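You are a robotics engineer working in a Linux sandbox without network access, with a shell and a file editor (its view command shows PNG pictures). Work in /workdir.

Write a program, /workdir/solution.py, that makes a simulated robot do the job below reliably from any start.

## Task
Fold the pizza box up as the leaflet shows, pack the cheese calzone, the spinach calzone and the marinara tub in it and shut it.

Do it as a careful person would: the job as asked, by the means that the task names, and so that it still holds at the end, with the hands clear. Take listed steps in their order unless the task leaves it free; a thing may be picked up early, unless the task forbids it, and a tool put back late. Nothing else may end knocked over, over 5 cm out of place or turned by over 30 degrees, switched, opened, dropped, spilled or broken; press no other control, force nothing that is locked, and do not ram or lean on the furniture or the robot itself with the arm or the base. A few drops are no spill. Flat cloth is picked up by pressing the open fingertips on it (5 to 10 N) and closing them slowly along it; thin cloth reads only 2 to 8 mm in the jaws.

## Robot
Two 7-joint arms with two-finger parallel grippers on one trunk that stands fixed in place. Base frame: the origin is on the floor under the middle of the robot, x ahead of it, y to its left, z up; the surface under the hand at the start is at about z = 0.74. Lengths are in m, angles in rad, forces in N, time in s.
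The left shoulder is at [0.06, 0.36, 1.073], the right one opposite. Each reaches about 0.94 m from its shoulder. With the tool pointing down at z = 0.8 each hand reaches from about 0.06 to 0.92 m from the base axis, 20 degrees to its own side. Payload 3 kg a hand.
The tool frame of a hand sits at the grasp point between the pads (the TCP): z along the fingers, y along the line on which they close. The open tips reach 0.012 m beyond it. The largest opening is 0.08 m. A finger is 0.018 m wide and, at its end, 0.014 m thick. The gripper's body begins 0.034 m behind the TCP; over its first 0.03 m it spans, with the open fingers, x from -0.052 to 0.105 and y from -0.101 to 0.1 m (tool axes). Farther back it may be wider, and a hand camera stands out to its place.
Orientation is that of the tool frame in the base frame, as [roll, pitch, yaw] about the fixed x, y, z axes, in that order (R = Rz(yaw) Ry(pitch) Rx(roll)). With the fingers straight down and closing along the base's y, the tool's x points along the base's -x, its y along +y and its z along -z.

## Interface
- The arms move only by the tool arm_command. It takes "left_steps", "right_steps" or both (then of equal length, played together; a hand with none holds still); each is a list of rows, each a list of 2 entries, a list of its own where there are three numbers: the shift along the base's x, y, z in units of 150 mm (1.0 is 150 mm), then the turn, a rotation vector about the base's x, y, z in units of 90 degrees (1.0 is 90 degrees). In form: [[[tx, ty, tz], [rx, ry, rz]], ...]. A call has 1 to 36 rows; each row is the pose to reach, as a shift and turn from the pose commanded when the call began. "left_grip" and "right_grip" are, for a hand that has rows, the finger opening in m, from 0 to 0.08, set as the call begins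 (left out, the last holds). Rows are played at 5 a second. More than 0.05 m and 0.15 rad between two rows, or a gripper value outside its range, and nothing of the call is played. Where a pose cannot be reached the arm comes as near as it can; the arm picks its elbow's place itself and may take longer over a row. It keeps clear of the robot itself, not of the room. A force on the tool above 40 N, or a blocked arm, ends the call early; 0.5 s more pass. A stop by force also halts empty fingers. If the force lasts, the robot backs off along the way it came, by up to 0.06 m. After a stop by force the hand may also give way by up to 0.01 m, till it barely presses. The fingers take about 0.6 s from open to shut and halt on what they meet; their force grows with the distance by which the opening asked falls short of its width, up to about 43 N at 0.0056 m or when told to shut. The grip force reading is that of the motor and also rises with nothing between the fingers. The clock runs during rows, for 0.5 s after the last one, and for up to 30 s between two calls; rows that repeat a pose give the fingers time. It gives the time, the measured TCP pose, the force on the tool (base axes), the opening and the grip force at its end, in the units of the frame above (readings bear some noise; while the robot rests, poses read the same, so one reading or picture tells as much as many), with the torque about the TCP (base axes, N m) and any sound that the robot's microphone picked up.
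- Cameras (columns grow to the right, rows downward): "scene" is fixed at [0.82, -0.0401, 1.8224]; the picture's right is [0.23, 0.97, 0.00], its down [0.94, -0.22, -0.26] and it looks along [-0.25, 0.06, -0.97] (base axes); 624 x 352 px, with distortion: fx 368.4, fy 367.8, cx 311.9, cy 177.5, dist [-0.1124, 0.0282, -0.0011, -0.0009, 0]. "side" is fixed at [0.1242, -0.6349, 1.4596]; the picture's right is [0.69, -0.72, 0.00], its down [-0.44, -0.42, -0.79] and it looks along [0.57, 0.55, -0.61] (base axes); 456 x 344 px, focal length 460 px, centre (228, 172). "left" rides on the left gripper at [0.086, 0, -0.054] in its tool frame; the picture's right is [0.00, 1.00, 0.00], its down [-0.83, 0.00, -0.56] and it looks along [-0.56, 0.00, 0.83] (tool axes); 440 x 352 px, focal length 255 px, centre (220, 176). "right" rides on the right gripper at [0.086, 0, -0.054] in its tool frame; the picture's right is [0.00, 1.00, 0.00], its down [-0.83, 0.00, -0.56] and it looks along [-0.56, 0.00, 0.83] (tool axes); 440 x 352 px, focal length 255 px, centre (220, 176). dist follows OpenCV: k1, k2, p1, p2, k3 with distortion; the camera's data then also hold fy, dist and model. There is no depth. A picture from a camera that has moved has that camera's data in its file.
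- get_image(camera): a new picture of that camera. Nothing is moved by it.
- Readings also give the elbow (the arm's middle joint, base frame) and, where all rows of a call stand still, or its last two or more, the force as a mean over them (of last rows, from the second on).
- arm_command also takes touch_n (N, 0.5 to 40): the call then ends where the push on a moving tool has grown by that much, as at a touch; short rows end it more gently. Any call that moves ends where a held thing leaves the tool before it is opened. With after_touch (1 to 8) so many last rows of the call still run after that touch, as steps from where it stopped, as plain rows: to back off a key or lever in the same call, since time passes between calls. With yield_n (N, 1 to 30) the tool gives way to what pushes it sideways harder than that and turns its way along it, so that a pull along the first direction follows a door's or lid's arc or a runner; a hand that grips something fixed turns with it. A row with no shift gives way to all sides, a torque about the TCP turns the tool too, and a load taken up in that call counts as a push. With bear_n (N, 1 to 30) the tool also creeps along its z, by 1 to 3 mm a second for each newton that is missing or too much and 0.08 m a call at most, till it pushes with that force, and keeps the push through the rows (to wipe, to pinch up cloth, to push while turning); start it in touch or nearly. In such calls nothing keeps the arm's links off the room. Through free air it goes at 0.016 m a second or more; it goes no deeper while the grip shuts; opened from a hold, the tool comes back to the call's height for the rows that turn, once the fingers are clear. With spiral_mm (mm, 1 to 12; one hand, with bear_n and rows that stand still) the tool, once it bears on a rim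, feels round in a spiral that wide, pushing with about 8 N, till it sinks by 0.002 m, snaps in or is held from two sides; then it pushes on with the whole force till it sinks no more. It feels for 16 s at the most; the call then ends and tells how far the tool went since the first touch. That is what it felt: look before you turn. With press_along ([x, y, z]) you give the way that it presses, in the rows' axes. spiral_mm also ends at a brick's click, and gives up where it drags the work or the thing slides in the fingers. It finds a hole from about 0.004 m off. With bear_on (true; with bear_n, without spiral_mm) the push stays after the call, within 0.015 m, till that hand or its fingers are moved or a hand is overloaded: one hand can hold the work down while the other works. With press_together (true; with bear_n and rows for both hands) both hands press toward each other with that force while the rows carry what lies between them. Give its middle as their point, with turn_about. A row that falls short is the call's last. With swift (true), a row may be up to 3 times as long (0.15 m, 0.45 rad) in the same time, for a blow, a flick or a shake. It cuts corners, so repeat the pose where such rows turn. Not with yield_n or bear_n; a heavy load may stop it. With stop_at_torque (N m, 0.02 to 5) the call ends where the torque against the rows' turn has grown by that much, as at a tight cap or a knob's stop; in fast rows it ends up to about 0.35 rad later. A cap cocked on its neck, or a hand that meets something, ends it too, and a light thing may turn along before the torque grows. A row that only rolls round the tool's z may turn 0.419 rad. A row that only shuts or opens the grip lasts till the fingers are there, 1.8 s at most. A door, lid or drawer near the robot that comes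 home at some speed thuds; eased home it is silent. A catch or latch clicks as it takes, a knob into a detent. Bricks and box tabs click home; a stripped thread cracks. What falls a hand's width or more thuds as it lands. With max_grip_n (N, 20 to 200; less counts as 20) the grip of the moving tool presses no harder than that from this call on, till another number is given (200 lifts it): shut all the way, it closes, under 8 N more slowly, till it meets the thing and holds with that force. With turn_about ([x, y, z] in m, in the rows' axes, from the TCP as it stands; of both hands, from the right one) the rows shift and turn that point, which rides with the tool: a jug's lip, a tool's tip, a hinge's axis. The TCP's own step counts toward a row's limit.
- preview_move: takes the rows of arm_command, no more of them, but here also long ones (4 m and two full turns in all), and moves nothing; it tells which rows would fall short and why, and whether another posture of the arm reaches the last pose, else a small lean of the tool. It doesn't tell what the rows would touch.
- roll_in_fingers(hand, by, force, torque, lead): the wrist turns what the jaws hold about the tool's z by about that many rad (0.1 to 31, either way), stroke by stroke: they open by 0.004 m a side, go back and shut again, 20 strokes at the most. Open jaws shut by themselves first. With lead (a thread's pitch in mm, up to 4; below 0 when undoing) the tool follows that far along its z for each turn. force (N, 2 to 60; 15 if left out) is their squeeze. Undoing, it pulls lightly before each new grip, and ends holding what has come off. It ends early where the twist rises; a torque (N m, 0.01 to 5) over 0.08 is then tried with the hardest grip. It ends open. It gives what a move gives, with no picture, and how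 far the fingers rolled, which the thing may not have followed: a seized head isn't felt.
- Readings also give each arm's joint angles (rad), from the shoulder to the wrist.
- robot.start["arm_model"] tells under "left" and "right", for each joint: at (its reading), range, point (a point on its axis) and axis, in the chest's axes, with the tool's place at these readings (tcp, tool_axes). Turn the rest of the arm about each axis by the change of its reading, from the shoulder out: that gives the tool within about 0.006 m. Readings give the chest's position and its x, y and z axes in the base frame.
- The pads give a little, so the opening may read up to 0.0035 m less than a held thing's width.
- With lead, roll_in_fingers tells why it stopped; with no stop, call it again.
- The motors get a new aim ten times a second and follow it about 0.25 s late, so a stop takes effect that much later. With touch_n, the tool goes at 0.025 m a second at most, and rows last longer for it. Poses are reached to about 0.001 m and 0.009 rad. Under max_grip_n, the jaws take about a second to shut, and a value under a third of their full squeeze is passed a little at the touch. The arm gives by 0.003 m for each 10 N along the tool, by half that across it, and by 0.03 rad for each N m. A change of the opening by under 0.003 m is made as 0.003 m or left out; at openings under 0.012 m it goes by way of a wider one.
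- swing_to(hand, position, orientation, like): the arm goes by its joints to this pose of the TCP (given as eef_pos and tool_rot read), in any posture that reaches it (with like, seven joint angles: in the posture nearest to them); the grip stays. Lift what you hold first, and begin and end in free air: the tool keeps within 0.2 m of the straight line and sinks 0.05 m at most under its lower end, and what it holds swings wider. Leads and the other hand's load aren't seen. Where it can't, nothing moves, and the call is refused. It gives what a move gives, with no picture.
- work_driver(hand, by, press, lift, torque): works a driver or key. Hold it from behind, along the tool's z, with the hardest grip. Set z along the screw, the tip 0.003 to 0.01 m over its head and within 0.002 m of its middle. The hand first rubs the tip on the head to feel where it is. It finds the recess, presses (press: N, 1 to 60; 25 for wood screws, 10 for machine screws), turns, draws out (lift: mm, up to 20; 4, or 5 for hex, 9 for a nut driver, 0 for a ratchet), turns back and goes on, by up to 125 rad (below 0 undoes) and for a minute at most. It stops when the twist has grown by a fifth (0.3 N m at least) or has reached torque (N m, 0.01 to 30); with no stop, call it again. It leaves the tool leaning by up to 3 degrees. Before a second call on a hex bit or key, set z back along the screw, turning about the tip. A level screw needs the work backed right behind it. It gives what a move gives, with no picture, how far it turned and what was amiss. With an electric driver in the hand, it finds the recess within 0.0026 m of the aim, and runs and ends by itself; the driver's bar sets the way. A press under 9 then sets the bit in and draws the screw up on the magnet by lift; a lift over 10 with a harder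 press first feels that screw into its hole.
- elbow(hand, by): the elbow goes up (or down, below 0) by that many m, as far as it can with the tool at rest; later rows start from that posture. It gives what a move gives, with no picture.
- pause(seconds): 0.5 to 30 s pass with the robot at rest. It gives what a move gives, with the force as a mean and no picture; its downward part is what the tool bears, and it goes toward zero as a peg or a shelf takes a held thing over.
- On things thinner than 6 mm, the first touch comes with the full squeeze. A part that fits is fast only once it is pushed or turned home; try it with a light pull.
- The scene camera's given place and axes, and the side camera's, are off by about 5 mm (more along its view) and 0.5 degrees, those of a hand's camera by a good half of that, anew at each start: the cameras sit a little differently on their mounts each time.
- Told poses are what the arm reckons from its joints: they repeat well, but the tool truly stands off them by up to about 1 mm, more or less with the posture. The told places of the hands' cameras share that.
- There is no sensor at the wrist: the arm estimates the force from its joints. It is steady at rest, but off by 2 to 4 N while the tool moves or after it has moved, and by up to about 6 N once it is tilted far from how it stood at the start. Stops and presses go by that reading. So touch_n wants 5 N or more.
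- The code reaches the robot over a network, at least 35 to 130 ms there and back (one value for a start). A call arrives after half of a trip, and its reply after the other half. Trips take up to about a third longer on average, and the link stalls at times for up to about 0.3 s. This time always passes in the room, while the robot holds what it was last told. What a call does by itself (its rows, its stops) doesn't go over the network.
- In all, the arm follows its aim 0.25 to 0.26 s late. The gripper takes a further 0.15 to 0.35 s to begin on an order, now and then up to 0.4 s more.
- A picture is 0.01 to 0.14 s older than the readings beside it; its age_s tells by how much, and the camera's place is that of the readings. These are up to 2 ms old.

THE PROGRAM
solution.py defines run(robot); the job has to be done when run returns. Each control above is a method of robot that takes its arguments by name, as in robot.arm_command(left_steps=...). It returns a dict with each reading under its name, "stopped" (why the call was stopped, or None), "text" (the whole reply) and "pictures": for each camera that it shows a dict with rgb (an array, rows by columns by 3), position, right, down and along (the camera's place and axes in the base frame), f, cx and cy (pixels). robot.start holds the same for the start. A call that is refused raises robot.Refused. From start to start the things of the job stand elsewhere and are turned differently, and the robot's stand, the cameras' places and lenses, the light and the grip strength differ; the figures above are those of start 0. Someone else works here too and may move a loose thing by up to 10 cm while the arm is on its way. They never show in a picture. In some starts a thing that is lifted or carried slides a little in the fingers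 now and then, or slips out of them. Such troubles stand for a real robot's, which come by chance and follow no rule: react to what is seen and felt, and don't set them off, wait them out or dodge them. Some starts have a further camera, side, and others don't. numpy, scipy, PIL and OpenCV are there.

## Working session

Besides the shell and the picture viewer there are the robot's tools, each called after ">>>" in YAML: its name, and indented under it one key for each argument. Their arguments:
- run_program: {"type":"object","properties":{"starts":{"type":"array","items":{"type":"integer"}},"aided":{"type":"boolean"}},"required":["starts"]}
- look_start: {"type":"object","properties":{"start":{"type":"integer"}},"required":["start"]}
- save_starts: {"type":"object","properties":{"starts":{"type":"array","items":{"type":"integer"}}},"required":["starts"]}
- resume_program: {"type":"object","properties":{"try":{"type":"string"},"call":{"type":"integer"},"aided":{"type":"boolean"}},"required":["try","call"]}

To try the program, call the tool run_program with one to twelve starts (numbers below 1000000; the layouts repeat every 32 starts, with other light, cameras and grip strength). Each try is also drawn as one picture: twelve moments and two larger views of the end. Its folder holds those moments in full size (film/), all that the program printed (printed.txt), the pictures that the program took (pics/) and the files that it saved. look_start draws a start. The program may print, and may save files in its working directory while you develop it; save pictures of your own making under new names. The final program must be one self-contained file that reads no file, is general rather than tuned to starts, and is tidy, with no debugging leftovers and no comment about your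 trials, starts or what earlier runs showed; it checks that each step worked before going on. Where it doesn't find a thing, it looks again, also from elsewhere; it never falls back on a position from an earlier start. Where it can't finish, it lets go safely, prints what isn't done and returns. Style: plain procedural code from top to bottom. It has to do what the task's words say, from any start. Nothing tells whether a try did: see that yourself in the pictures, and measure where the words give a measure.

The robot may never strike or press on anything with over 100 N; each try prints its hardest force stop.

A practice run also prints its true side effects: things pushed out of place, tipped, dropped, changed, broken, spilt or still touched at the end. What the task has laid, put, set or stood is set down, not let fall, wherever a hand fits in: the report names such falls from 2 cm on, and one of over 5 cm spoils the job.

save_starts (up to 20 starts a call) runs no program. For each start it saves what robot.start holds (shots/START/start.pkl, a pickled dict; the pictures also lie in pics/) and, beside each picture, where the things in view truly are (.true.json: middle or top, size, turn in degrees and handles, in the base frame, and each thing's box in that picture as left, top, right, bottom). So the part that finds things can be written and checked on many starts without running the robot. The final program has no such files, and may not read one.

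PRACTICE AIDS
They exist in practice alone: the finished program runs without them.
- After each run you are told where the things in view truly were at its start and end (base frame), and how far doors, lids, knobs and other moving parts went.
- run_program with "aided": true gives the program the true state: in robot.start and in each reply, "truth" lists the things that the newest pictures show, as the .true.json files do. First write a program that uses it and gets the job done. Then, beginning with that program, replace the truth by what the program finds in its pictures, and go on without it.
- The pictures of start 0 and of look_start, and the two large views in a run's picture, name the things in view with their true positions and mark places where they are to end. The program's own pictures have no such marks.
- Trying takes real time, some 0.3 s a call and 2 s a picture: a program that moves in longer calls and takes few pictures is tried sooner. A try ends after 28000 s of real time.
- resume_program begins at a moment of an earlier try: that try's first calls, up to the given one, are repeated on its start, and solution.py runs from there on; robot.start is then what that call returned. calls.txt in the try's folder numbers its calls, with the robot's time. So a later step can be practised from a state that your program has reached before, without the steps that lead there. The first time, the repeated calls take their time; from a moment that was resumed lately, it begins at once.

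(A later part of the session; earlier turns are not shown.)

>>> run_program:
  starts: [125,127,128,129,130,131]

```text
start 125: the program ran to its end; ended at 1551 s after 610 calls; force stops 0; side effects: none; picture: runs/082_start125/film.png
truly, at the start (base frame, m): pizza box middle [0.694, -0.264, 0.741], turned -174.0 degrees; cheese calzone middle [0.625, 0.211, 0.753], turned -114.0 degrees; pizza box inside top [0.695, -0.266, 0.743], turned -174.0 degrees; spinach calzone middle [0.562, 0.052, 0.753], turned -144.0 degrees; marinara tub middle [0.774, 0.095, 0.754], turned 5.0 degrees; pizza box right back ear middle [0.589, -0.397, 0.741], turned to 0.0 degrees (shut 90.0, open 0.0); pizza box right side middle [0.577, -0.276, 0.741], turned to 0.0 degrees (shut 90.0, open 0.0); pizza box back wall middle [0.706, -0.387, 0.741], turned to -0.0 degrees (shut 90.0, open 0.0); pizza box right lid wing middle [0.611, -0.518, 0.741], turned to 0.0 degrees (shut 90.0, open 0.0); pizza box right front ear middle [0.565, -0.154, 0.741], turned to -0.0 degrees (shut 90.0, open 0.0); pizza box lid middle [0.718, -0.504, 0.741], turned to 0.0 degrees (shut 90.0, open 0.0); pizza box front wall middle [0.683, -0.141, 0.741], turned to -0.0 degrees (shut 90.0, open 0.0); pizza box left back ear middle [0.824, -0.375, 0.741], turned to 0.0 degrees (shut 90.0, open 0.0); pizza box wall top middle [0.68, -0.112, 0.741], turned to -0.0 degrees (shut 90.0, open 0.0); pizza box left side middle [0.812, -0.253, 0.741], turned to 0.0 degrees (shut 90.0, open 0.0); pizza box inner wall middle [0.677, -0.082, 0.741], turned to -0.0 degrees (shut 90.0, open 0.0)
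truly, at the end (base frame, m): pizza box middle [0.609, 0.0, 0.741], turned 89.0 degrees; cheese calzone middle [0.584, 0.036, 0.756], turned 179.0 degrees; pizza box inside top [0.607, 0.0, 0.743], turned 89.0 degrees; spinach calzone middle [0.585, -0.036, 0.756], turned -1.0 degrees
truly, parts that move: pizza box right back ear turns from 90 (shut) to 0 (open) degrees: 0 at the start, 0 to 125.6 on the way, 89.6 at the end; pizza box right side turns from 90 (shut) to 0 (open) degrees: 0 at the start, 0 to 103 on the way, 89.5 at the end; pizza box back wall turns from 90 (shut) to 0 (open) degrees: -0 at the start, -0.5 to 90.4 on the way, 90 at the end; pizza box right lid wing turns from 90 (shut) to 0 (open) degrees: 0 at the start, 0 to 115.2 on the way, 88 at the end; pizza box right front ear turns from 90 (shut) to 0 (open) degrees: -0 at the start, -0.3 to 107.7 on the way, 89.6 at the end; pizza box lid turns from 90 (shut) to 0 (open) degrees: 0 at the start, -1.6 to 92.1 on the way, 92.1 at the end; pizza box front wall turns from 90 (shut) to 0 (open) degrees: -0 at the start, -0 to 99 on the way, 89.5 at the end; pizza box left back ear turns from 90 (shut) to 0 (open) degrees: 0 at the start, -0.1 to 126.7 on the way, 89.6 at the end
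The box is folded, packed and shut.

start 127: the program ran to its end; ended at 1587 s after 638 calls; force stops 0; side effects: none; picture: runs/082_start127/film.png
truly, at the start (base frame, m): pizza box middle [0.571, -0.111, 0.741], turned -180.0 degrees; cheese calzone middle [0.854, 0.042, 0.753], turned -153.0 degrees; pizza box inside top [0.571, -0.112, 0.743], turned -180.0 degrees; spinach calzone middle [0.614, 0.17, 0.753], turned 143.0 degrees; marinara tub middle [0.798, 0.165, 0.754], turned -94.0 degrees; pizza box back wall middle [0.571, -0.234, 0.741], turned to -0.0 degrees (shut 90.0, open 0.0); pizza box lid middle [0.572, -0.352, 0.741], turned to 0.0 degrees (shut 90.0, open 0.0); pizza box right back ear middle [0.453, -0.234, 0.741], turned to 0.0 degrees (shut 90.0, open 0.0); pizza box left back ear middle [0.689, -0.233, 0.741], turned to 0.0 degrees (shut 90.0, open 0.0); pizza box right lid wing middle [0.464, -0.356, 0.741], turned to 0.0 degrees (shut 90.0, open 0.0); pizza box left lid wing middle [0.679, -0.355, 0.741], turned to 0.0 degrees (shut 90.0, open 0.0); pizza box right side middle [0.452, -0.111, 0.741], turned to -0.0 degrees (shut 90.0, open 0.0); pizza box left side middle [0.689, -0.11, 0.741], turned to 0.0 degrees (shut 90.0, open 0.0); pizza box lid flap middle [0.572, -0.465, 0.741], turned to 0.0 degrees (shut 90.0, open 0.0); pizza box inner wall middle [0.57, 0.072, 0.741], turned to -0.0 degrees (shut 90.0, open 0.0); pizza box wall top middle [0.57, 0.042, 0.741], turned to -0.0 degrees (shut 90.0, open 0.0)
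truly, at the end (base frame, m): pizza box middle [0.611, 0.0, 0.741], turned 90.0 degrees; cheese calzone middle [0.587, 0.035, 0.756], turned 180.0 degrees; pizza box inside top [0.61, 0.0, 0.743], turned 90.0 degrees; spinach calzone middle [0.586, -0.036, 0.756], turned 0.0 degrees
truly, parts that move: pizza box back wall turns from 90 (shut) to 0 (open) degrees: -0 at the start, -1 to 90.5 on the way, 89.1 at the end; pizza box lid turns from 90 (shut) to 0 (open) degrees: 0 at the start, -1.7 to 93 on the way, 93 at the end; pizza box right back ear turns from 90 (shut) to 0 (open) degrees: 0 at the start, -0.3 to 126.7 on the way, 89.6 at the end; pizza box left back ear turns from 90 (shut) to 0 (open) degrees: 0 at the start, 0 to 124.6 on the way, 89.6 at the end; pizza box right lid wing turns from 90 (shut) to 0 (open) degrees: 0 at the start, 0 to 114.8 on the way, 88 at the end; pizza box left lid wing turns from 90 (shut) to 0 (open) degrees: 0 at the start, -0.1 to 111.1 on the way, 88 at the end; pizza box right side turns from 90 (shut) to 0 (open) degrees: -0 at the start, -0 to 103.8 on the way, 89.5 at the end; pizza box left side turns from 90 (shut) to 0 (open) degrees: 0 at the start, 0 to 102.4 on the way, 89.5 at the end
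The box is folded, packed and shut.

start 128: the program ran to its end; ended at 1469 s after 573 calls; force stops 0; side effects: none; picture: runs/082_start128/film.png
truly, at the start (base frame, m): pizza box middle [0.648, -0.045, 0.741], turned -171.0 degrees; cheese calzone middle [0.571, 0.257, 0.753], turned 79.0 degrees; pizza box inside top [0.649, -0.047, 0.743], turned -171.0 degrees; spinach calzone middle [0.804, 0.271, 0.753], turned 83.0 degrees; marinara tub middle [0.675, 0.302, 0.754], turned -108.0 degrees; pizza box right back ear middle [0.55, -0.184, 0.741], turned to 0.0 degrees (shut 90.0, open 0.0); pizza box right side middle [0.532, -0.063, 0.741], turned to 0.0 degrees (shut 90.0, open 0.0); pizza box right lid wing middle [0.579, -0.303, 0.741], turned to 0.0 degrees (shut 90.0, open 0.0); pizza box back wall middle [0.667, -0.167, 0.741], turned to -0.0 degrees (shut 90.0, open 0.0); pizza box inner wall middle [0.621, 0.135, 0.741], turned to -0.0 degrees (shut 90.0, open 0.0); pizza box wall top middle [0.625, 0.106, 0.741], turned to -0.0 degrees (shut 90.0, open 0.0); pizza box right front ear middle [0.513, 0.058, 0.741], turned to -0.0 degrees (shut 90.0, open 0.0); pizza box lid middle [0.685, -0.284, 0.741], turned to 0.0 degrees (shut 90.0, open 0.0); pizza box front wall middle [0.63, 0.077, 0.741], turned to -0.0 degrees (shut 90.0, open 0.0); pizza box left back ear middle [0.784, -0.148, 0.741], turned to 0.0 degrees (shut 90.0, open 0.0); pizza box left side middle [0.765, -0.027, 0.741], turned to 0.0 degrees (shut 90.0, open 0.0)
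truly, at the end (base frame, m): pizza box middle [0.609, 0.0, 0.741], turned 89.0 degrees; cheese calzone middle [0.582, 0.035, 0.756], turned 179.0 degrees; pizza box inside top [0.607, 0.0, 0.743], turned 89.0 degrees; spinach calzone middle [0.584, -0.036, 0.756], turned -1.0 degrees; marinara tub middle [0.658, -0.002, 0.757], turned -102.0 degrees
truly, parts that move: pizza box right back ear turns from 90 (shut) to 0 (open) degrees: 0 at the start, 0 to 134.2 on the way, 89.6 at the end; pizza box right side turns from 90 (shut) to 0 (open) degrees: 0 at the start, 0 to 103.1 on the way, 89.5 at the end; pizza box right lid wing turns from 90 (shut) to 0 (open) degrees: 0 at the start, 0 to 114.9 on the way, 88 at the end; pizza box back wall turns from 90 (shut) to 0 (open) degrees: -0 at the start, -0.8 to 90.4 on the way, 89.5 at the end; pizza box inner wall turns from 90 (shut) to 0 (open) degrees: -0 at the start, -0 to 110.6 on the way, 89.2 at the end; pizza box wall top turns from 90 (shut) to 0 (open) degrees: -0 at the start, -0 to 98.6 on the way, 90.1 at the end; pizza box right front ear turns from 90 (shut) to 0 (open) degrees: -0 at the start, -0.3 to 107.3 on the way, 89.6 at the end; pizza box lid turns from 90 (shut) to 0 (open) degrees: 0 at the start, -0.4 to 92.5 on the way, 92.5 at the end
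The box is folded, packed and shut.

start 129: the program ran to its end; ended at 1622 s after 638 calls; force stops 0; side effects: none; picture: runs/082_start129/film.png
truly, at the start (base frame, m): pizza box middle [0.637, -0.225, 0.741], turned 142.0 degrees; cheese calzone middle [0.542, 0.053, 0.753], turned 115.0 degrees; pizza box inside top [0.636, -0.226, 0.743], turned 142.0 degrees; spinach calzone middle [0.697, 0.108, 0.753], turned -88.0 degrees; marinara tub middle [0.809, 0.182, 0.754], turned 179.0 degrees; pizza box right back ear middle [0.468, -0.249, 0.741], turned to 0.0 degrees (shut 90.0, open 0.0); pizza box back wall middle [0.561, -0.322, 0.741], turned to -0.0 degrees (shut 90.0, open 0.0); pizza box right side middle [0.543, -0.152, 0.741], turned to 0.0 degrees (shut 90.0, open 0.0); pizza box right lid wing middle [0.401, -0.352, 0.741], turned to 0.0 degrees (shut 90.0, open 0.0); pizza box lid middle [0.489, -0.415, 0.741], turned to -0.0 degrees (shut 90.0, open 0.0); pizza box left back ear middle [0.655, -0.394, 0.741], turned to 0.0 degrees (shut 90.0, open 0.0); pizza box left side middle [0.73, -0.297, 0.741], turned to -0.0 degrees (shut 90.0, open 0.0); pizza box left lid wing middle [0.572, -0.484, 0.741], turned to 0.0 degrees (shut 90.0, open 0.0); pizza box right front ear middle [0.619, -0.056, 0.741], turned to -0.0 degrees (shut 90.0, open 0.0); pizza box front wall middle [0.712, -0.127, 0.741], turned to -0.0 degrees (shut 90.0, open 0.0); pizza box lid flap middle [0.419, -0.505, 0.741], turned to 0.0 degrees (shut 90.0, open 0.0)
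truly, at the end (base frame, m): pizza box middle [0.611, -0.003, 0.741], turned 90.0 degrees; cheese calzone middle [0.585, 0.03, 0.756], turned 180.0 degrees; pizza box inside top [0.609, -0.003, 0.743], turned 90.0 degrees; spinach calzone middle [0.585, -0.042, 0.756], turned 0.0 degrees; marinara tub middle [0.662, -0.006, 0.757], turned 179.0 degrees
truly, parts that move: pizza box right back ear turns from 90 (shut) to 0 (open) degrees: 0 at the start, -0.1 to 120.8 on the way, 89.6 at the end; pizza box back wall turns from 90 (shut) to 0 (open) degrees: -0 at the start, -0.8 to 90.4 on the way, 89.8 at the end; pizza box right side turns from 90 (shut) to 0 (open) degrees: 0 at the start, 0 to 103.2 on the way, 89.5 at the end; pizza box right lid wing turns from 90 (shut) to 0 (open) degrees: 0 at the start, 0 to 114.5 on the way, 88 at the end; pizza box lid turns from 90 (shut) to 0 (open) degrees: -0 at the start, -0.3 to 92.3 on the way, 92.3 at the end; pizza box left back ear turns from 90 (shut) to 0 (open) degrees: 0 at the start, -0.2 to 130.6 on the way, 89.6 at the end; pizza box left side turns from 90 (shut) to 0 (open) degrees: -0 at the start, -0 to 102.3 on the way, 89.5 at the end; pizza box left lid wing turns from 90 (shut) to 0 (open) degrees: 0 at the start, 0 to 111 on the way, 88 at the end
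The box is folded, packed and shut.

start 130: the program ran to its end; ended at 1643 s after 669 calls; force stops 0; side effects: none; picture: runs/082_start130/film.png
truly, at the start (base frame, m): pizza box middle [0.649, -0.196, 0.741], turned 173.0 degrees; cheese calzone middle [0.524, 0.058, 0.753], turned -27.0 degrees; pizza box inside top [0.649, -0.198, 0.743], turned 173.0 degrees; spinach calzone middle [0.643, 0.094, 0.753], turned 88.0 degrees; marinara tub middle [0.809, 0.089, 0.754], turned -167.0 degrees; pizza box inner wall middle [0.672, -0.015, 0.741], turned to -0.0 degrees (shut 90.0, open 0.0); pizza box right front ear middle [0.548, -0.06, 0.741], turned to -0.0 degrees (shut 90.0, open 0.0); pizza box wall top middle [0.669, -0.044, 0.741], turned to -0.0 degrees (shut 90.0, open 0.0); pizza box front wall middle [0.665, -0.074, 0.741], turned to -0.0 degrees (shut 90.0, open 0.0); pizza box right back ear middle [0.517, -0.303, 0.741], turned to 0.0 degrees (shut 90.0, open 0.0); pizza box back wall middle [0.634, -0.318, 0.741], turned to -0.0 degrees (shut 90.0, open 0.0); pizza box right side middle [0.532, -0.181, 0.741], turned to 0.0 degrees (shut 90.0, open 0.0); pizza box right lid wing middle [0.512, -0.426, 0.741], turned to 0.0 degrees (shut 90.0, open 0.0); pizza box lid middle [0.619, -0.436, 0.741], turned to 0.0 degrees (shut 90.0, open 0.0); pizza box left back ear middle [0.751, -0.332, 0.741], turned to 0.0 degrees (shut 90.0, open 0.0); pizza box left front ear middle [0.782, -0.089, 0.741], turned to -0.0 degrees (shut 90.0, open 0.0)
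truly, at the end (base frame, m): pizza box middle [0.611, -0.005, 0.741], turned 91.0 degrees; cheese calzone middle [0.584, 0.03, 0.756], turned -179.0 degrees; pizza box inside top [0.609, -0.005, 0.743], turned 91.0 degrees; spinach calzone middle [0.587, -0.042, 0.756], turned 1.0 degrees; marinara tub middle [0.664, -0.005, 0.757], turned -168.0 degrees
truly, parts that move: pizza box inner wall turns from 90 (shut) to 0 (open) degrees: -0 at the start, -0 to 110.6 on the way, 89.1 at the end; pizza box right front ear turns from 90 (shut) to 0 (open) degrees: -0 at the start, -0.2 to 107.5 on the way, 89.6 at the end; pizza box wall top turns from 90 (shut) to 0 (open) degrees: -0 at the start, -0 to 98.2 on the way, 90.1 at the end; pizza box front wall turns from 90 (shut) to 0 (open) degrees: -0 at the start, -0 to 96.3 on the way, 89.5 at the end; pizza box right back ear turns from 90 (shut) to 0 (open) degrees: 0 at the start, 0 to 120 on the way, 89.6 at the end; pizza box back wall turns from 90 (shut) to 0 (open) degrees: -0 at the start, -0.7 to 90.5 on the way, 89.6 at the end; pizza box right side turns from 90 (shut) to 0 (open) degrees: 0 at the start, 0 to 103.2 on the way, 89.5 at the end; pizza box right lid wing turns from 90 (shut) to 0 (open) degrees: 0 at the start, 0 to 114.6 on the way, 88 at the end
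Setback: the calzone is no longer where it was
The box is folded, packed and shut.

start 131: the program ran to its end; ended at 1647 s after 701 calls; force stops 0; side effects: none; picture: runs/082_start131/film.png
truly, at the start (base frame, m): pizza box middle [0.666, -0.201, 0.741], turned 169.0 degrees; cheese calzone middle [0.591, 0.106, 0.753], turned -165.0 degrees; pizza box inside top [0.666, -0.203, 0.743], turned 169.0 degrees; spinach calzone middle [0.765, 0.126, 0.753], turned 69.0 degrees; marinara tub middle [0.656, 0.223, 0.754], turned -86.0 degrees; pizza box right back ear middle [0.526, -0.298, 0.741], turned to 0.0 degrees (shut 90.0, open 0.0); pizza box right side middle [0.55, -0.178, 0.741], turned to 0.0 degrees (shut 90.0, open 0.0); pizza box back wall middle [0.642, -0.322, 0.741], turned to -0.0 degrees (shut 90.0, open 0.0); pizza box right lid wing middle [0.512, -0.42, 0.741], turned to 0.0 degrees (shut 90.0, open 0.0); pizza box right front ear middle [0.575, -0.058, 0.741], turned to -0.0 degrees (shut 90.0, open 0.0); pizza box lid middle [0.619, -0.438, 0.741], turned to 0.0 degrees (shut 90.0, open 0.0); pizza box front wall middle [0.691, -0.081, 0.741], turned to -0.0 degrees (shut 90.0, open 0.0); pizza box wall top middle [0.696, -0.051, 0.741], turned to -0.0 degrees (shut 90.0, open 0.0); pizza box inner wall middle [0.702, -0.022, 0.741], turned to -0.0 degrees (shut 90.0, open 0.0)
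truly, at the end (base frame, m): pizza box middle [0.616, -0.005, 0.741], turned 91.0 degrees; cheese calzone middle [0.59, 0.029, 0.756], turned 180.0 degrees; pizza box inside top [0.614, -0.005, 0.743], turned 91.0 degrees; spinach calzone middle [0.593, -0.042, 0.756], turned 1.0 degrees; marinara tub middle [0.668, -0.005, 0.757], turned -90.0 degrees
truly, parts that move: pizza box right back ear turns from 90 (shut) to 0 (open) degrees: 0 at the start, 0 to 122.4 on the way, 89.9 at the end; pizza box right side turns from 90 (shut) to 0 (open) degrees: 0 at the start, 0 to 103.3 on the way, 89.4 at the end; pizza box back wall turns from 90 (shut) to 0 (open) degrees: -0 at the start, -0.5 to 90.4 on the way, 90.3 at the end; pizza box right lid wing turns from 90 (shut) to 0 (open) degrees: 0 at the start, 0 to 114.7 on the way, 88 at the end; pizza box right front ear turns from 90 (shut) to 0 (open) degrees: -0 at the start, -0.6 to 107.4 on the way, 89.6 at the end; pizza box lid turns from 90 (shut) to 0 (open) degrees: 0 at the start, -1.6 to 91.7 on the way, 91.7 at the end; pizza box front wall turns from 90 (shut) to 0 (open) degrees: -0 at the start, -0 to 97.2 on the way, 89.5 at the end; pizza box wall top turns from 90 (shut) to 0 (open) degrees: -0 at the start, -0 to 98.2 on the way, 89.9 at the end
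Setback: the tub is not in the fingers
The box is folded, packed and shut.
```

```bash
cd /workdir && cmp solution.py good_082.py && echo same; ls runs/082_start125/film runs/082_start125/pics | head -40; ls runs/082_start125/pics | tail -8
```

```text
same
runs/082_start125/film:
00_0s.png
01_60s.png
02_102s.png
03_136s.png
04_197s.png
05_300s.png
06_433s.png
07_683s.png
08_964s.png
09_1130s.png
10_1325s.png
11_1551s.png

runs/082_start125/pics:
000_left.json
000_left.png
000_right.json
000_right.png
000_scene.json
000_scene.png
000_side.json
000_side.png
005_left.json
005_left.png
008_left.json
008_left.png
013_right.json
013_right.png
018_left.json
018_left.png
022_left.json
022_left.png
026_left.json
026_left.png
031_right.json
031_right.png
035_right.json
035_right.png
039_right.json
629_left.json
629_left.png
632_left.json
632_left.png
658_left.json
658_left.png
661_left.json
661_left.png
```

View /workdir/runs/082_start125/film.png

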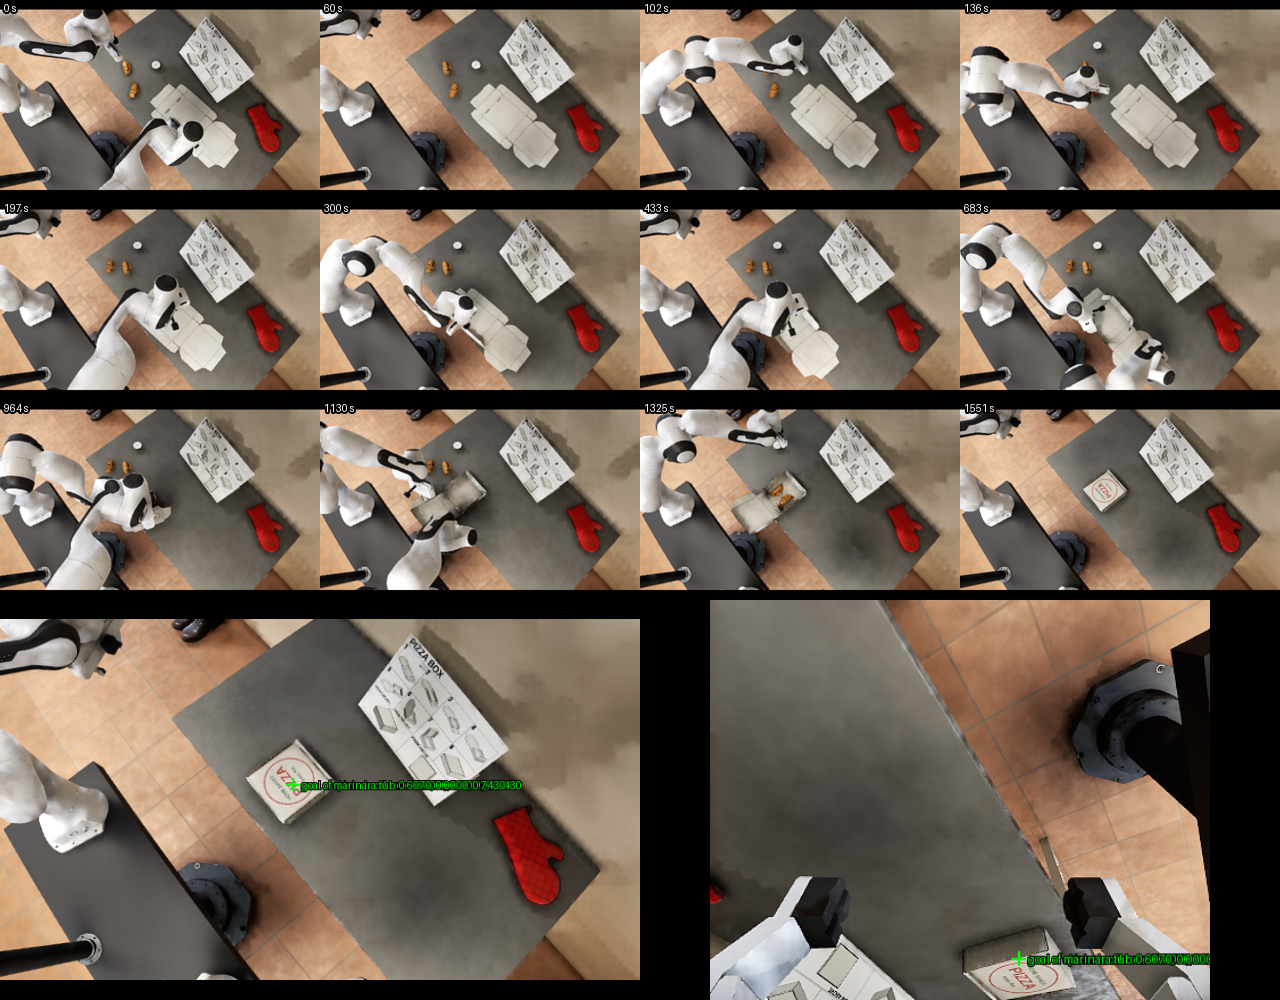

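>>> run_program:
  starts: [154,144,145,148,150,152]

```text
start 154: the program ran to its end; ended at 1553 s after 611 calls; force stops 0; side effects: none; picture: runs/083_start154/film.png
truly, at the start (base frame, m): pizza box middle [0.671, -0.215, 0.741], turned 178.0 degrees; cheese calzone middle [0.799, 0.2, 0.753], turned 70.0 degrees; pizza box inside top [0.67, -0.216, 0.743], turned 178.0 degrees; spinach calzone middle [0.653, 0.162, 0.753], turned -31.0 degrees; marinara tub middle [0.818, 0.072, 0.754], turned 109.0 degrees; pizza box right side middle [0.552, -0.21, 0.741], turned to 0.0 degrees (shut 90.0, open 0.0); pizza box right back ear middle [0.548, -0.332, 0.741], turned to 0.0 degrees (shut 90.0, open 0.0); pizza box back wall middle [0.665, -0.338, 0.741], turned to -0.0 degrees (shut 90.0, open 0.0); pizza box right front ear middle [0.558, -0.087, 0.741], turned to -0.0 degrees (shut 90.0, open 0.0); pizza box front wall middle [0.676, -0.092, 0.741], turned to -0.0 degrees (shut 90.0, open 0.0); pizza box right lid wing middle [0.553, -0.455, 0.741], turned to 0.0 degrees (shut 90.0, open 0.0); pizza box left side middle [0.789, -0.22, 0.741], turned to 0.0 degrees (shut 90.0, open 0.0); pizza box lid middle [0.661, -0.456, 0.741], turned to 0.0 degrees (shut 90.0, open 0.0); pizza box left back ear middle [0.783, -0.342, 0.741], turned to 0.0 degrees (shut 90.0, open 0.0); pizza box wall top middle [0.677, -0.062, 0.741], turned to -0.0 degrees (shut 90.0, open 0.0); pizza box inner wall middle [0.678, -0.032, 0.741], turned to -0.0 degrees (shut 90.0, open 0.0)
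truly, at the end (base frame, m): pizza box middle [0.614, -0.001, 0.741], turned 91.0 degrees; cheese calzone middle [0.587, 0.034, 0.756], turned 180.0 degrees; pizza box inside top [0.612, -0.002, 0.743], turned 91.0 degrees; marinara tub middle [0.666, 0.0, 0.757], turned 110.0 degrees
truly, parts that move: pizza box right side turns from 90 (shut) to 0 (open) degrees: 0 at the start, 0 to 104.1 on the way, 89.4 at the end; pizza box right back ear turns from 90 (shut) to 0 (open) degrees: 0 at the start, 0 to 125.3 on the way, 90 at the end; pizza box back wall turns from 90 (shut) to 0 (open) degrees: -0 at the start, -0.7 to 90.5 on the way, 90.4 at the end; pizza box right front ear turns from 90 (shut) to 0 (open) degrees: -0 at the start, -0.4 to 108.2 on the way, 89.6 at the end; pizza box front wall turns from 90 (shut) to 0 (open) degrees: -0 at the start, -0 to 98.6 on the way, 89.5 at the end; pizza box right lid wing turns from 90 (shut) to 0 (open) degrees: 0 at the start, 0 to 115 on the way, 88 at the end; pizza box left side turns from 90 (shut) to 0 (open) degrees: 0 at the start, 0 to 103 on the way, 89.4 at the end; pizza box lid turns from 90 (shut) to 0 (open) degrees: 0 at the start, -1.7 to 91.6 on the way, 91.6 at the end
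The box is folded, packed and shut.

start 144: the program ran to its end; ended at 1656 s after 677 calls; force stops 0; side effects: none; picture: runs/083_start144/film.png
truly, at the start (base frame, m): pizza box middle [0.59, -0.077, 0.741], turned -167.0 degrees; cheese calzone middle [0.807, 0.03, 0.753], turned 109.0 degrees; pizza box inside top [0.59, -0.078, 0.743], turned -167.0 degrees; spinach calzone middle [0.85, 0.142, 0.753], turned -8.0 degrees; marinara tub middle [0.641, 0.212, 0.754], turned 65.0 degrees; pizza box inner wall middle [0.547, 0.101, 0.741], turned to -0.0 degrees (shut 90.0, open 0.0); pizza box right back ear middle [0.503, -0.223, 0.741], turned to 0.0 degrees (shut 90.0, open 0.0); pizza box wall top middle [0.554, 0.072, 0.741], turned to -0.0 degrees (shut 90.0, open 0.0); pizza box right side middle [0.475, -0.104, 0.741], turned to 0.0 degrees (shut 90.0, open 0.0); pizza box left front ear middle [0.676, 0.07, 0.741], turned to -0.0 degrees (shut 90.0, open 0.0); pizza box front wall middle [0.561, 0.043, 0.741], turned to -0.0 degrees (shut 90.0, open 0.0); pizza box back wall middle [0.618, -0.197, 0.741], turned to -0.0 degrees (shut 90.0, open 0.0); pizza box right lid wing middle [0.542, -0.34, 0.741], turned to 0.0 degrees (shut 90.0, open 0.0); pizza box lid middle [0.646, -0.311, 0.741], turned to 0.0 degrees (shut 90.0, open 0.0); pizza box right front ear middle [0.446, 0.015, 0.741], turned to -0.0 degrees (shut 90.0, open 0.0); pizza box left back ear middle [0.733, -0.168, 0.741], turned to 0.0 degrees (shut 90.0, open 0.0)
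truly, at the end (base frame, m): pizza box middle [0.611, -0.002, 0.741], turned 90.0 degrees; cheese calzone middle [0.584, 0.031, 0.756], turned 179.0 degrees; pizza box inside top [0.609, -0.002, 0.743], turned 90.0 degrees; spinach calzone middle [0.585, -0.04, 0.756], turned 0.0 degrees; marinara tub middle [0.662, -0.005, 0.757], turned 65.0 degrees
truly, parts that move: pizza box inner wall turns from 90 (shut) to 0 (open) degrees: -0 at the start, -0 to 110.7 on the way, 89.1 at the end; pizza box right back ear turns from 90 (shut) to 0 (open) degrees: 0 at the start, 0 to 123.5 on the way, 89.9 at the end; pizza box wall top turns from 90 (shut) to 0 (open) degrees: -0 at the start, -0 to 98.2 on the way, 90.1 at the end; pizza box right side turns from 90 (shut) to 0 (open) degrees: 0 at the start, 0 to 103.7 on the way, 89.5 at the end; pizza box left front ear turns from 90 (shut) to 0 (open) degrees: -0 at the start, -0.3 to 108 on the way, 89.6 at the end; pizza box front wall turns from 90 (shut) to 0 (open) degrees: -0 at the start, -0 to 98.9 on the way, 89.5 at the end; pizza box back wall turns from 90 (shut) to 0 (open) degrees: -0 at the start, -0.9 to 90.4 on the way, 89.4 at the end; pizza box right lid wing turns from 90 (shut) to 0 (open) degrees: 0 at the start, 0 to 114.9 on the way, 88 at the end
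Setback: the calzone is not in the fingers
The box is folded, packed and shut.

start 145: the program ran to its end; ended at 1527 s after 615 calls; force stops 0; side effects: none; picture: runs/083_start145/film.png
truly, at the start (base frame, m): pizza box middle [0.682, -0.1, 0.741], turned -176.0 degrees; cheese calzone middle [0.702, 0.187, 0.753], turned 88.0 degrees; pizza box inside top [0.682, -0.101, 0.743], turned -176.0 degrees; spinach calzone middle [0.85, 0.233, 0.753], turned 151.0 degrees; marinara tub middle [0.561, 0.199, 0.754], turned 131.0 degrees; pizza box back wall middle [0.69, -0.223, 0.741], turned to -0.0 degrees (shut 90.0, open 0.0); pizza box right back ear middle [0.572, -0.229, 0.741], turned to 0.0 degrees (shut 90.0, open 0.0); pizza box lid middle [0.697, -0.34, 0.741], turned to 0.0 degrees (shut 90.0, open 0.0); pizza box left back ear middle [0.807, -0.214, 0.741], turned to 0.0 degrees (shut 90.0, open 0.0); pizza box right lid wing middle [0.59, -0.351, 0.741], turned to 0.0 degrees (shut 90.0, open 0.0); pizza box right side middle [0.564, -0.107, 0.741], turned to 0.0 degrees (shut 90.0, open 0.0); pizza box left lid wing middle [0.805, -0.337, 0.741], turned to 0.0 degrees (shut 90.0, open 0.0); pizza box left side middle [0.8, -0.092, 0.741], turned to 0.0 degrees (shut 90.0, open 0.0); box leaflet middle [0.937, -0.094, 0.873], turned -90.0 degrees; pizza box lid flap middle [0.704, -0.454, 0.741], turned to 0.0 degrees (shut 90.0, open 0.0); pizza box front wall middle [0.674, 0.024, 0.741], turned to -0.0 degrees (shut 90.0, open 0.0)
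truly, at the end (base frame, m): pizza box middle [0.611, -0.005, 0.741], turned 91.0 degrees; cheese calzone middle [0.583, 0.03, 0.756], turned -179.0 degrees; pizza box inside top [0.609, -0.005, 0.743], turned 91.0 degrees; spinach calzone middle [0.583, -0.041, 0.756], turned 1.0 degrees; marinara tub middle [0.66, -0.005, 0.757], turned 132.0 degrees
truly, parts that move: pizza box back wall turns from 90 (shut) to 0 (open) degrees: -0 at the start, -1.2 to 90.4 on the way, 90 at the end; pizza box right back ear turns from 90 (shut) to 0 (open) degrees: 0 at the start, -0.2 to 126.9 on the way, 89.6 at the end; pizza box lid turns from 90 (shut) to 0 (open) degrees: 0 at the start, -0.4 to 92 on the way, 92 at the end; pizza box left back ear turns from 90 (shut) to 0 (open) degrees: 0 at the start, 0 to 122.6 on the way, 89.6 at the end; pizza box right lid wing turns from 90 (shut) to 0 (open) degrees: 0 at the start, 0 to 114.4 on the way, 88 at the end; pizza box right side turns from 90 (shut) to 0 (open) degrees: 0 at the start, 0 to 103.6 on the way, 89.5 at the end; pizza box left lid wing turns from 90 (shut) to 0 (open) degrees: 0 at the start, 0 to 111.4 on the way, 88 at the end; pizza box left side turns from 90 (shut) to 0 (open) degrees: 0 at the start, 0 to 102.7 on the way, 89.5 at the end
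The box is folded, packed and shut.

start 148: the program ran to its end; ended at 580 s after 262 calls; force stops 0; side effects: none; picture: runs/083_start148/film.png
truly, at the start (base frame, m): pizza box middle [0.689, -0.115, 0.741], turned -167.0 degrees; cheese calzone middle [0.626, 0.18, 0.753], turned 95.0 degrees; pizza box inside top [0.689, -0.116, 0.743], turned -167.0 degrees; spinach calzone middle [0.759, 0.283, 0.753], turned 82.0 degrees; marinara tub middle [0.796, 0.114, 0.754], turned -83.0 degrees; pizza box right side middle [0.574, -0.142, 0.741], turned to 0.0 degrees (shut 90.0, open 0.0); pizza box right back ear middle [0.603, -0.261, 0.741], turned to 0.0 degrees (shut 90.0, open 0.0); pizza box back wall middle [0.718, -0.234, 0.741], turned to -0.0 degrees (shut 90.0, open 0.0); pizza box inner wall middle [0.647, 0.063, 0.741], turned to -0.0 degrees (shut 90.0, open 0.0); pizza box right front ear middle [0.546, -0.023, 0.741], turned to -0.0 degrees (shut 90.0, open 0.0); pizza box right lid wing middle [0.641, -0.378, 0.741], turned to 0.0 degrees (shut 90.0, open 0.0); pizza box wall top middle [0.653, 0.034, 0.741], turned to -0.0 degrees (shut 90.0, open 0.0); pizza box front wall middle [0.66, 0.005, 0.741], turned to -0.0 degrees (shut 90.0, open 0.0); pizza box lid middle [0.745, -0.349, 0.741], turned to 0.0 degrees (shut 90.0, open 0.0); pizza box left side middle [0.804, -0.087, 0.741], turned to 0.0 degrees (shut 90.0, open 0.0); pizza box left back ear middle [0.832, -0.206, 0.741], turned to 0.0 degrees (shut 90.0, open 0.0)
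truly, at the end (base frame, m): pizza box middle [0.673, -0.138, 0.742], turned 163.0 degrees; cheese calzone middle [0.635, 0.285, 0.753], turned 96.0 degrees; pizza box inside top [0.672, -0.14, 0.743], turned 163.0 degrees; spinach calzone middle [0.759, 0.283, 0.753], turned 82.0 degrees; marinara tub middle [0.695, 0.39, 0.754], turned -82.0 degrees; pizza box lid flap middle [0.566, -0.476, 0.742], turned to 0.0 degrees (shut 90.0, open 0.0); pizza box right lid wing middle [0.496, -0.339, 0.741], turned to 0.0 degrees (shut 90.0, open 0.0); pizza box lid middle [0.6, -0.368, 0.741], turned to 0.0 degrees (shut 90.0, open 0.0)
truly, parts that move: pizza box right side turns from 90 (shut) to 0 (open) degrees: 0 at the start, 0 to 103.4 on the way, 56 at the end; pizza box right back ear turns from 90 (shut) to 0 (open) degrees: 0 at the start, 0 to 0.2 on the way, 0 at the end; pizza box back wall turns from 90 (shut) to 0 (open) degrees: -0 at the start, -0.8 to 0.1 on the way, -0 at the end; pizza box inner wall turns from 90 (shut) to 0 (open) degrees: -0 at the start, -0 to -0 on the way, 0 at the end; pizza box right front ear turns from 90 (shut) to 0 (open) degrees: -0 at the start, -0.1 to -0 on the way, -0.1 at the end; pizza box right lid wing turns from 90 (shut) to 0 (open) degrees: 0 at the start, 0 to 0 on the way, 0 at the end; pizza box wall top turns from 90 (shut) to 0 (open) degrees: -0 at the start, -0 to -0 on the way, 0 at the end; pizza box front wall turns from 90 (shut) to 0 (open) degrees: -0 at the start, -0.1 to 0.5 on the way, -0.1 at the end
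Setback: the right hand fell short
The left hand is not yet out of the way: it found no way there; nothing moved
Setback: the right hand fell short
Setback: the right hand fell short
Not done: fold in the left ears; fold in the right ears; fold up the front wall; roll the front wall over; raise the back wall and fold the flap; fold in the wings; find the food again; pack the cheese calzone; pack the spinach calzone; pack the marinara tub; tuck the wings into the box; tuck the flap in and shut the lid.

start 150: the program ran to its end; ended at 1482 s after 586 calls; force stops 0; side effects: none; picture: runs/083_start150/film.png
truly, at the start (base frame, m): pizza box middle [0.682, -0.067, 0.741], turned -178.0 degrees; cheese calzone middle [0.673, 0.252, 0.753], turned -109.0 degrees; pizza box inside top [0.682, -0.068, 0.743], turned -178.0 degrees; spinach calzone middle [0.809, 0.215, 0.753], turned -134.0 degrees; marinara tub middle [0.551, 0.105, 0.754], turned 178.0 degrees; pizza box right side middle [0.564, -0.071, 0.741], turned to 0.0 degrees (shut 90.0, open 0.0); pizza box right back ear middle [0.568, -0.193, 0.741], turned to 0.0 degrees (shut 90.0, open 0.0); pizza box back wall middle [0.686, -0.19, 0.741], turned to -0.0 degrees (shut 90.0, open 0.0); pizza box right front ear middle [0.56, 0.052, 0.741], turned to -0.0 degrees (shut 90.0, open 0.0); pizza box inner wall middle [0.676, 0.116, 0.741], turned to -0.0 degrees (shut 90.0, open 0.0); pizza box right lid wing middle [0.583, -0.315, 0.741], turned to 0.0 degrees (shut 90.0, open 0.0); pizza box wall top middle [0.677, 0.086, 0.741], turned to -0.0 degrees (shut 90.0, open 0.0); pizza box front wall middle [0.678, 0.057, 0.741], turned to -0.0 degrees (shut 90.0, open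 0.0); pizza box lid middle [0.69, -0.308, 0.741], turned to 0.0 degrees (shut 90.0, open 0.0); pizza box left side middle [0.8, -0.063, 0.741], turned to 0.0 degrees (shut 90.0, open 0.0); pizza box left back ear middle [0.804, -0.185, 0.741], turned to 0.0 degrees (shut 90.0, open 0.0)
truly, at the end (base frame, m): pizza box middle [0.614, 0.001, 0.741], turned 90.0 degrees; cheese calzone middle [0.589, 0.035, 0.756], turned 180.0 degrees; pizza box inside top [0.612, 0.001, 0.743], turned 90.0 degrees; spinach calzone middle [0.59, -0.037, 0.756], turned -1.0 degrees; marinara tub middle [0.667, 0.001, 0.757], turned 178.0 degrees
truly, parts that move: pizza box right side turns from 90 (shut) to 0 (open) degrees: 0 at the start, 0 to 103.8 on the way, 89.5 at the end; pizza box right back ear turns from 90 (shut) to 0 (open) degrees: 0 at the start, 0 to 122.2 on the way, 89.6 at the end; pizza box back wall turns from 90 (shut) to 0 (open) degrees: -0 at the start, -0.8 to 90.5 on the way, 89.9 at the end; pizza box right front ear turns from 90 (shut) to 0 (open) degrees: -0 at the start, -0.6 to 107.3 on the way, 89.6 at the end; pizza box inner wall turns from 90 (shut) to 0 (open) degrees: -0 at the start, -0 to 110.5 on the way, 88.7 at the end; pizza box right lid wing turns from 90 (shut) to 0 (open) degrees: 0 at the start, 0 to 115 on the way, 88 at the end; pizza box wall top turns from 90 (shut) to 0 (open) degrees: -0 at the start, -0 to 98.3 on the way, 90.6 at the end; pizza box front wall turns from 90 (shut) to 0 (open) degrees: -0 at the start, -0 to 95.7 on the way, 89.5 at the end
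The box is folded, packed and shut.

start 152: the program ran to its end; ended at 1627 s after 677 calls; force stops 0; side effects: none; picture: runs/083_start152/film.png
truly, at the start (base frame, m): pizza box middle [0.658, -0.294, 0.741], turned -172.0 degrees; cheese calzone middle [0.652, 0.1, 0.753], turned -6.0 degrees; pizza box inside top [0.658, -0.296, 0.743], turned -172.0 degrees; spinach calzone middle [0.74, 0.006, 0.753], turned -174.0 degrees; marinara tub middle [0.874, 0.048, 0.754], turned 100.0 degrees; pizza box right side middle [0.541, -0.311, 0.741], turned to 0.0 degrees (shut 90.0, open 0.0); pizza box right front ear middle [0.524, -0.189, 0.741], turned to -0.0 degrees (shut 90.0, open 0.0); pizza box right back ear middle [0.558, -0.432, 0.741], turned to 0.0 degrees (shut 90.0, open 0.0); pizza box front wall middle [0.641, -0.172, 0.741], turned to -0.0 degrees (shut 90.0, open 0.0); pizza box back wall middle [0.675, -0.416, 0.741], turned to -0.0 degrees (shut 90.0, open 0.0); pizza box wall top middle [0.637, -0.142, 0.741], turned to -0.0 degrees (shut 90.0, open 0.0); pizza box inner wall middle [0.633, -0.113, 0.741], turned to -0.0 degrees (shut 90.0, open 0.0); pizza box right lid wing middle [0.585, -0.552, 0.741], turned to 0.0 degrees (shut 90.0, open 0.0); pizza box lid middle [0.692, -0.533, 0.741], turned to 0.0 degrees (shut 90.0, open 0.0); pizza box left side middle [0.775, -0.278, 0.741], turned to 0.0 degrees (shut 90.0, open 0.0); pizza box left front ear middle [0.758, -0.156, 0.741], turned to -0.0 degrees (shut 90.0, open 0.0)
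truly, at the end (base frame, m): pizza box middle [0.611, 0.001, 0.741], turned 88.0 degrees; cheese calzone middle [0.585, 0.036, 0.756], turned 178.0 degrees; spinach calzone middle [0.585, -0.035, 0.756], turned -2.0 degrees; marinara tub middle [0.665, -0.002, 0.757], turned 99.0 degrees
truly, parts that move: pizza box right side turns from 90 (shut) to 0 (open) degrees: 0 at the start, 0 to 103.3 on the way, 89.4 at the end; pizza box right front ear turns from 90 (shut) to 0 (open) degrees: -0 at the start, -0.1 to 107.7 on the way, 89.6 at the end; pizza box right back ear turns from 90 (shut) to 0 (open) degrees: 0 at the start, 0 to 124.4 on the way, 89.6 at the end; pizza box front wall turns from 90 (shut) to 0 (open) degrees: -0 at the start, -0 to 96.9 on the way, 89.5 at the end; pizza box back wall turns from 90 (shut) to 0 (open) degrees: -0 at the start, -0.5 to 90.4 on the way, 89.9 at the end; pizza box wall top turns from 90 (shut) to 0 (open) degrees: -0 at the start, -0 to 98.2 on the way, 89.9 at the end; pizza box inner wall turns from 90 (shut) to 0 (open) degrees: -0 at the start, -0 to 110.6 on the way, 89.3 at the end; pizza box right lid wing turns from 90 (shut) to 0 (open) degrees: 0 at the start, 0 to 114.9 on the way, 88 at the end
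The box is folded, packed and shut.
```

```bash
cd /workdir; tail -75 runs/083_start148/calls.txt | cut -c1-210
```

```text
186 448.7 s arm_command
187 450.3 s arm_command
188 452.1 s arm_command
189 453.1 s arm_command
190 454.7 s swing_to
191 455.9 s arm_command
192 457.5 s arm_command
193 459.1 s arm_command
194 459.9 s arm_command
195 460.7 s arm_command
196 461.5 s arm_command
197 462.4 s arm_command
198 463.6 s arm_command
199 467.7 s swing_to
200 469.1 s arm_command
201 472.0 s swing_to
202 475.9 s swing_to
203 477.3 s arm_command
204 478.4 s pause
205 478.5 s get_image
206 480.9 s swing_to
207 482.0 s pause
208 482.1 s get_image
209 486.9 s swing_to
210 489.3 s swing_to
211 490.8 s arm_command
212 492.7 s arm_command
213 494.5 s arm_command
214 497.4 s swing_to
215 498.8 s arm_command
216 500.4 s arm_command
217 501.8 s arm_command
218 502.6 s arm_command
219 503.4 s arm_command
220 504.2 s arm_command
221 507.5 s swing_to
222 508.6 s arm_command
223 512.7 s swing_to
224 515.9 s swing_to
225 517.5 s arm_command
226 518.6 s pause
227 518.7 s get_image
228 521.1 s swing_to
229 522.2 s pause
230 522.3 s get_image
231 527.1 s swing_to
232 530.2 s swing_to
233 531.6 s arm_command
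234 534.2 s arm_command
235 536.0 s arm_command
236 539.1 s arm_command
237 541.5 s arm_command
238 542.6 s arm_command
239 543.8 s arm_command
240 546.1 s swing_to
241 547.9 s arm_command
242 549.0 s pause
243 549.1 s get_image
244 551.5 s swing_to
245 552.6 s pause
246 552.7 s get_image
247 556.4 s swing_to
248 558.0 s arm_command
249 559.8 s arm_command
250 561.8 s arm_command
251 564.7 s swing_to
252 565.9 s arm_command
253 567.5 s arm_command
254 569.1 s arm_command
255 569.9 s arm_command
256 570.7 s arm_command
257 571.5 s arm_command
258 574.6 s swing_to
259 575.8 s arm_command
260 580.0 s swing_to
```

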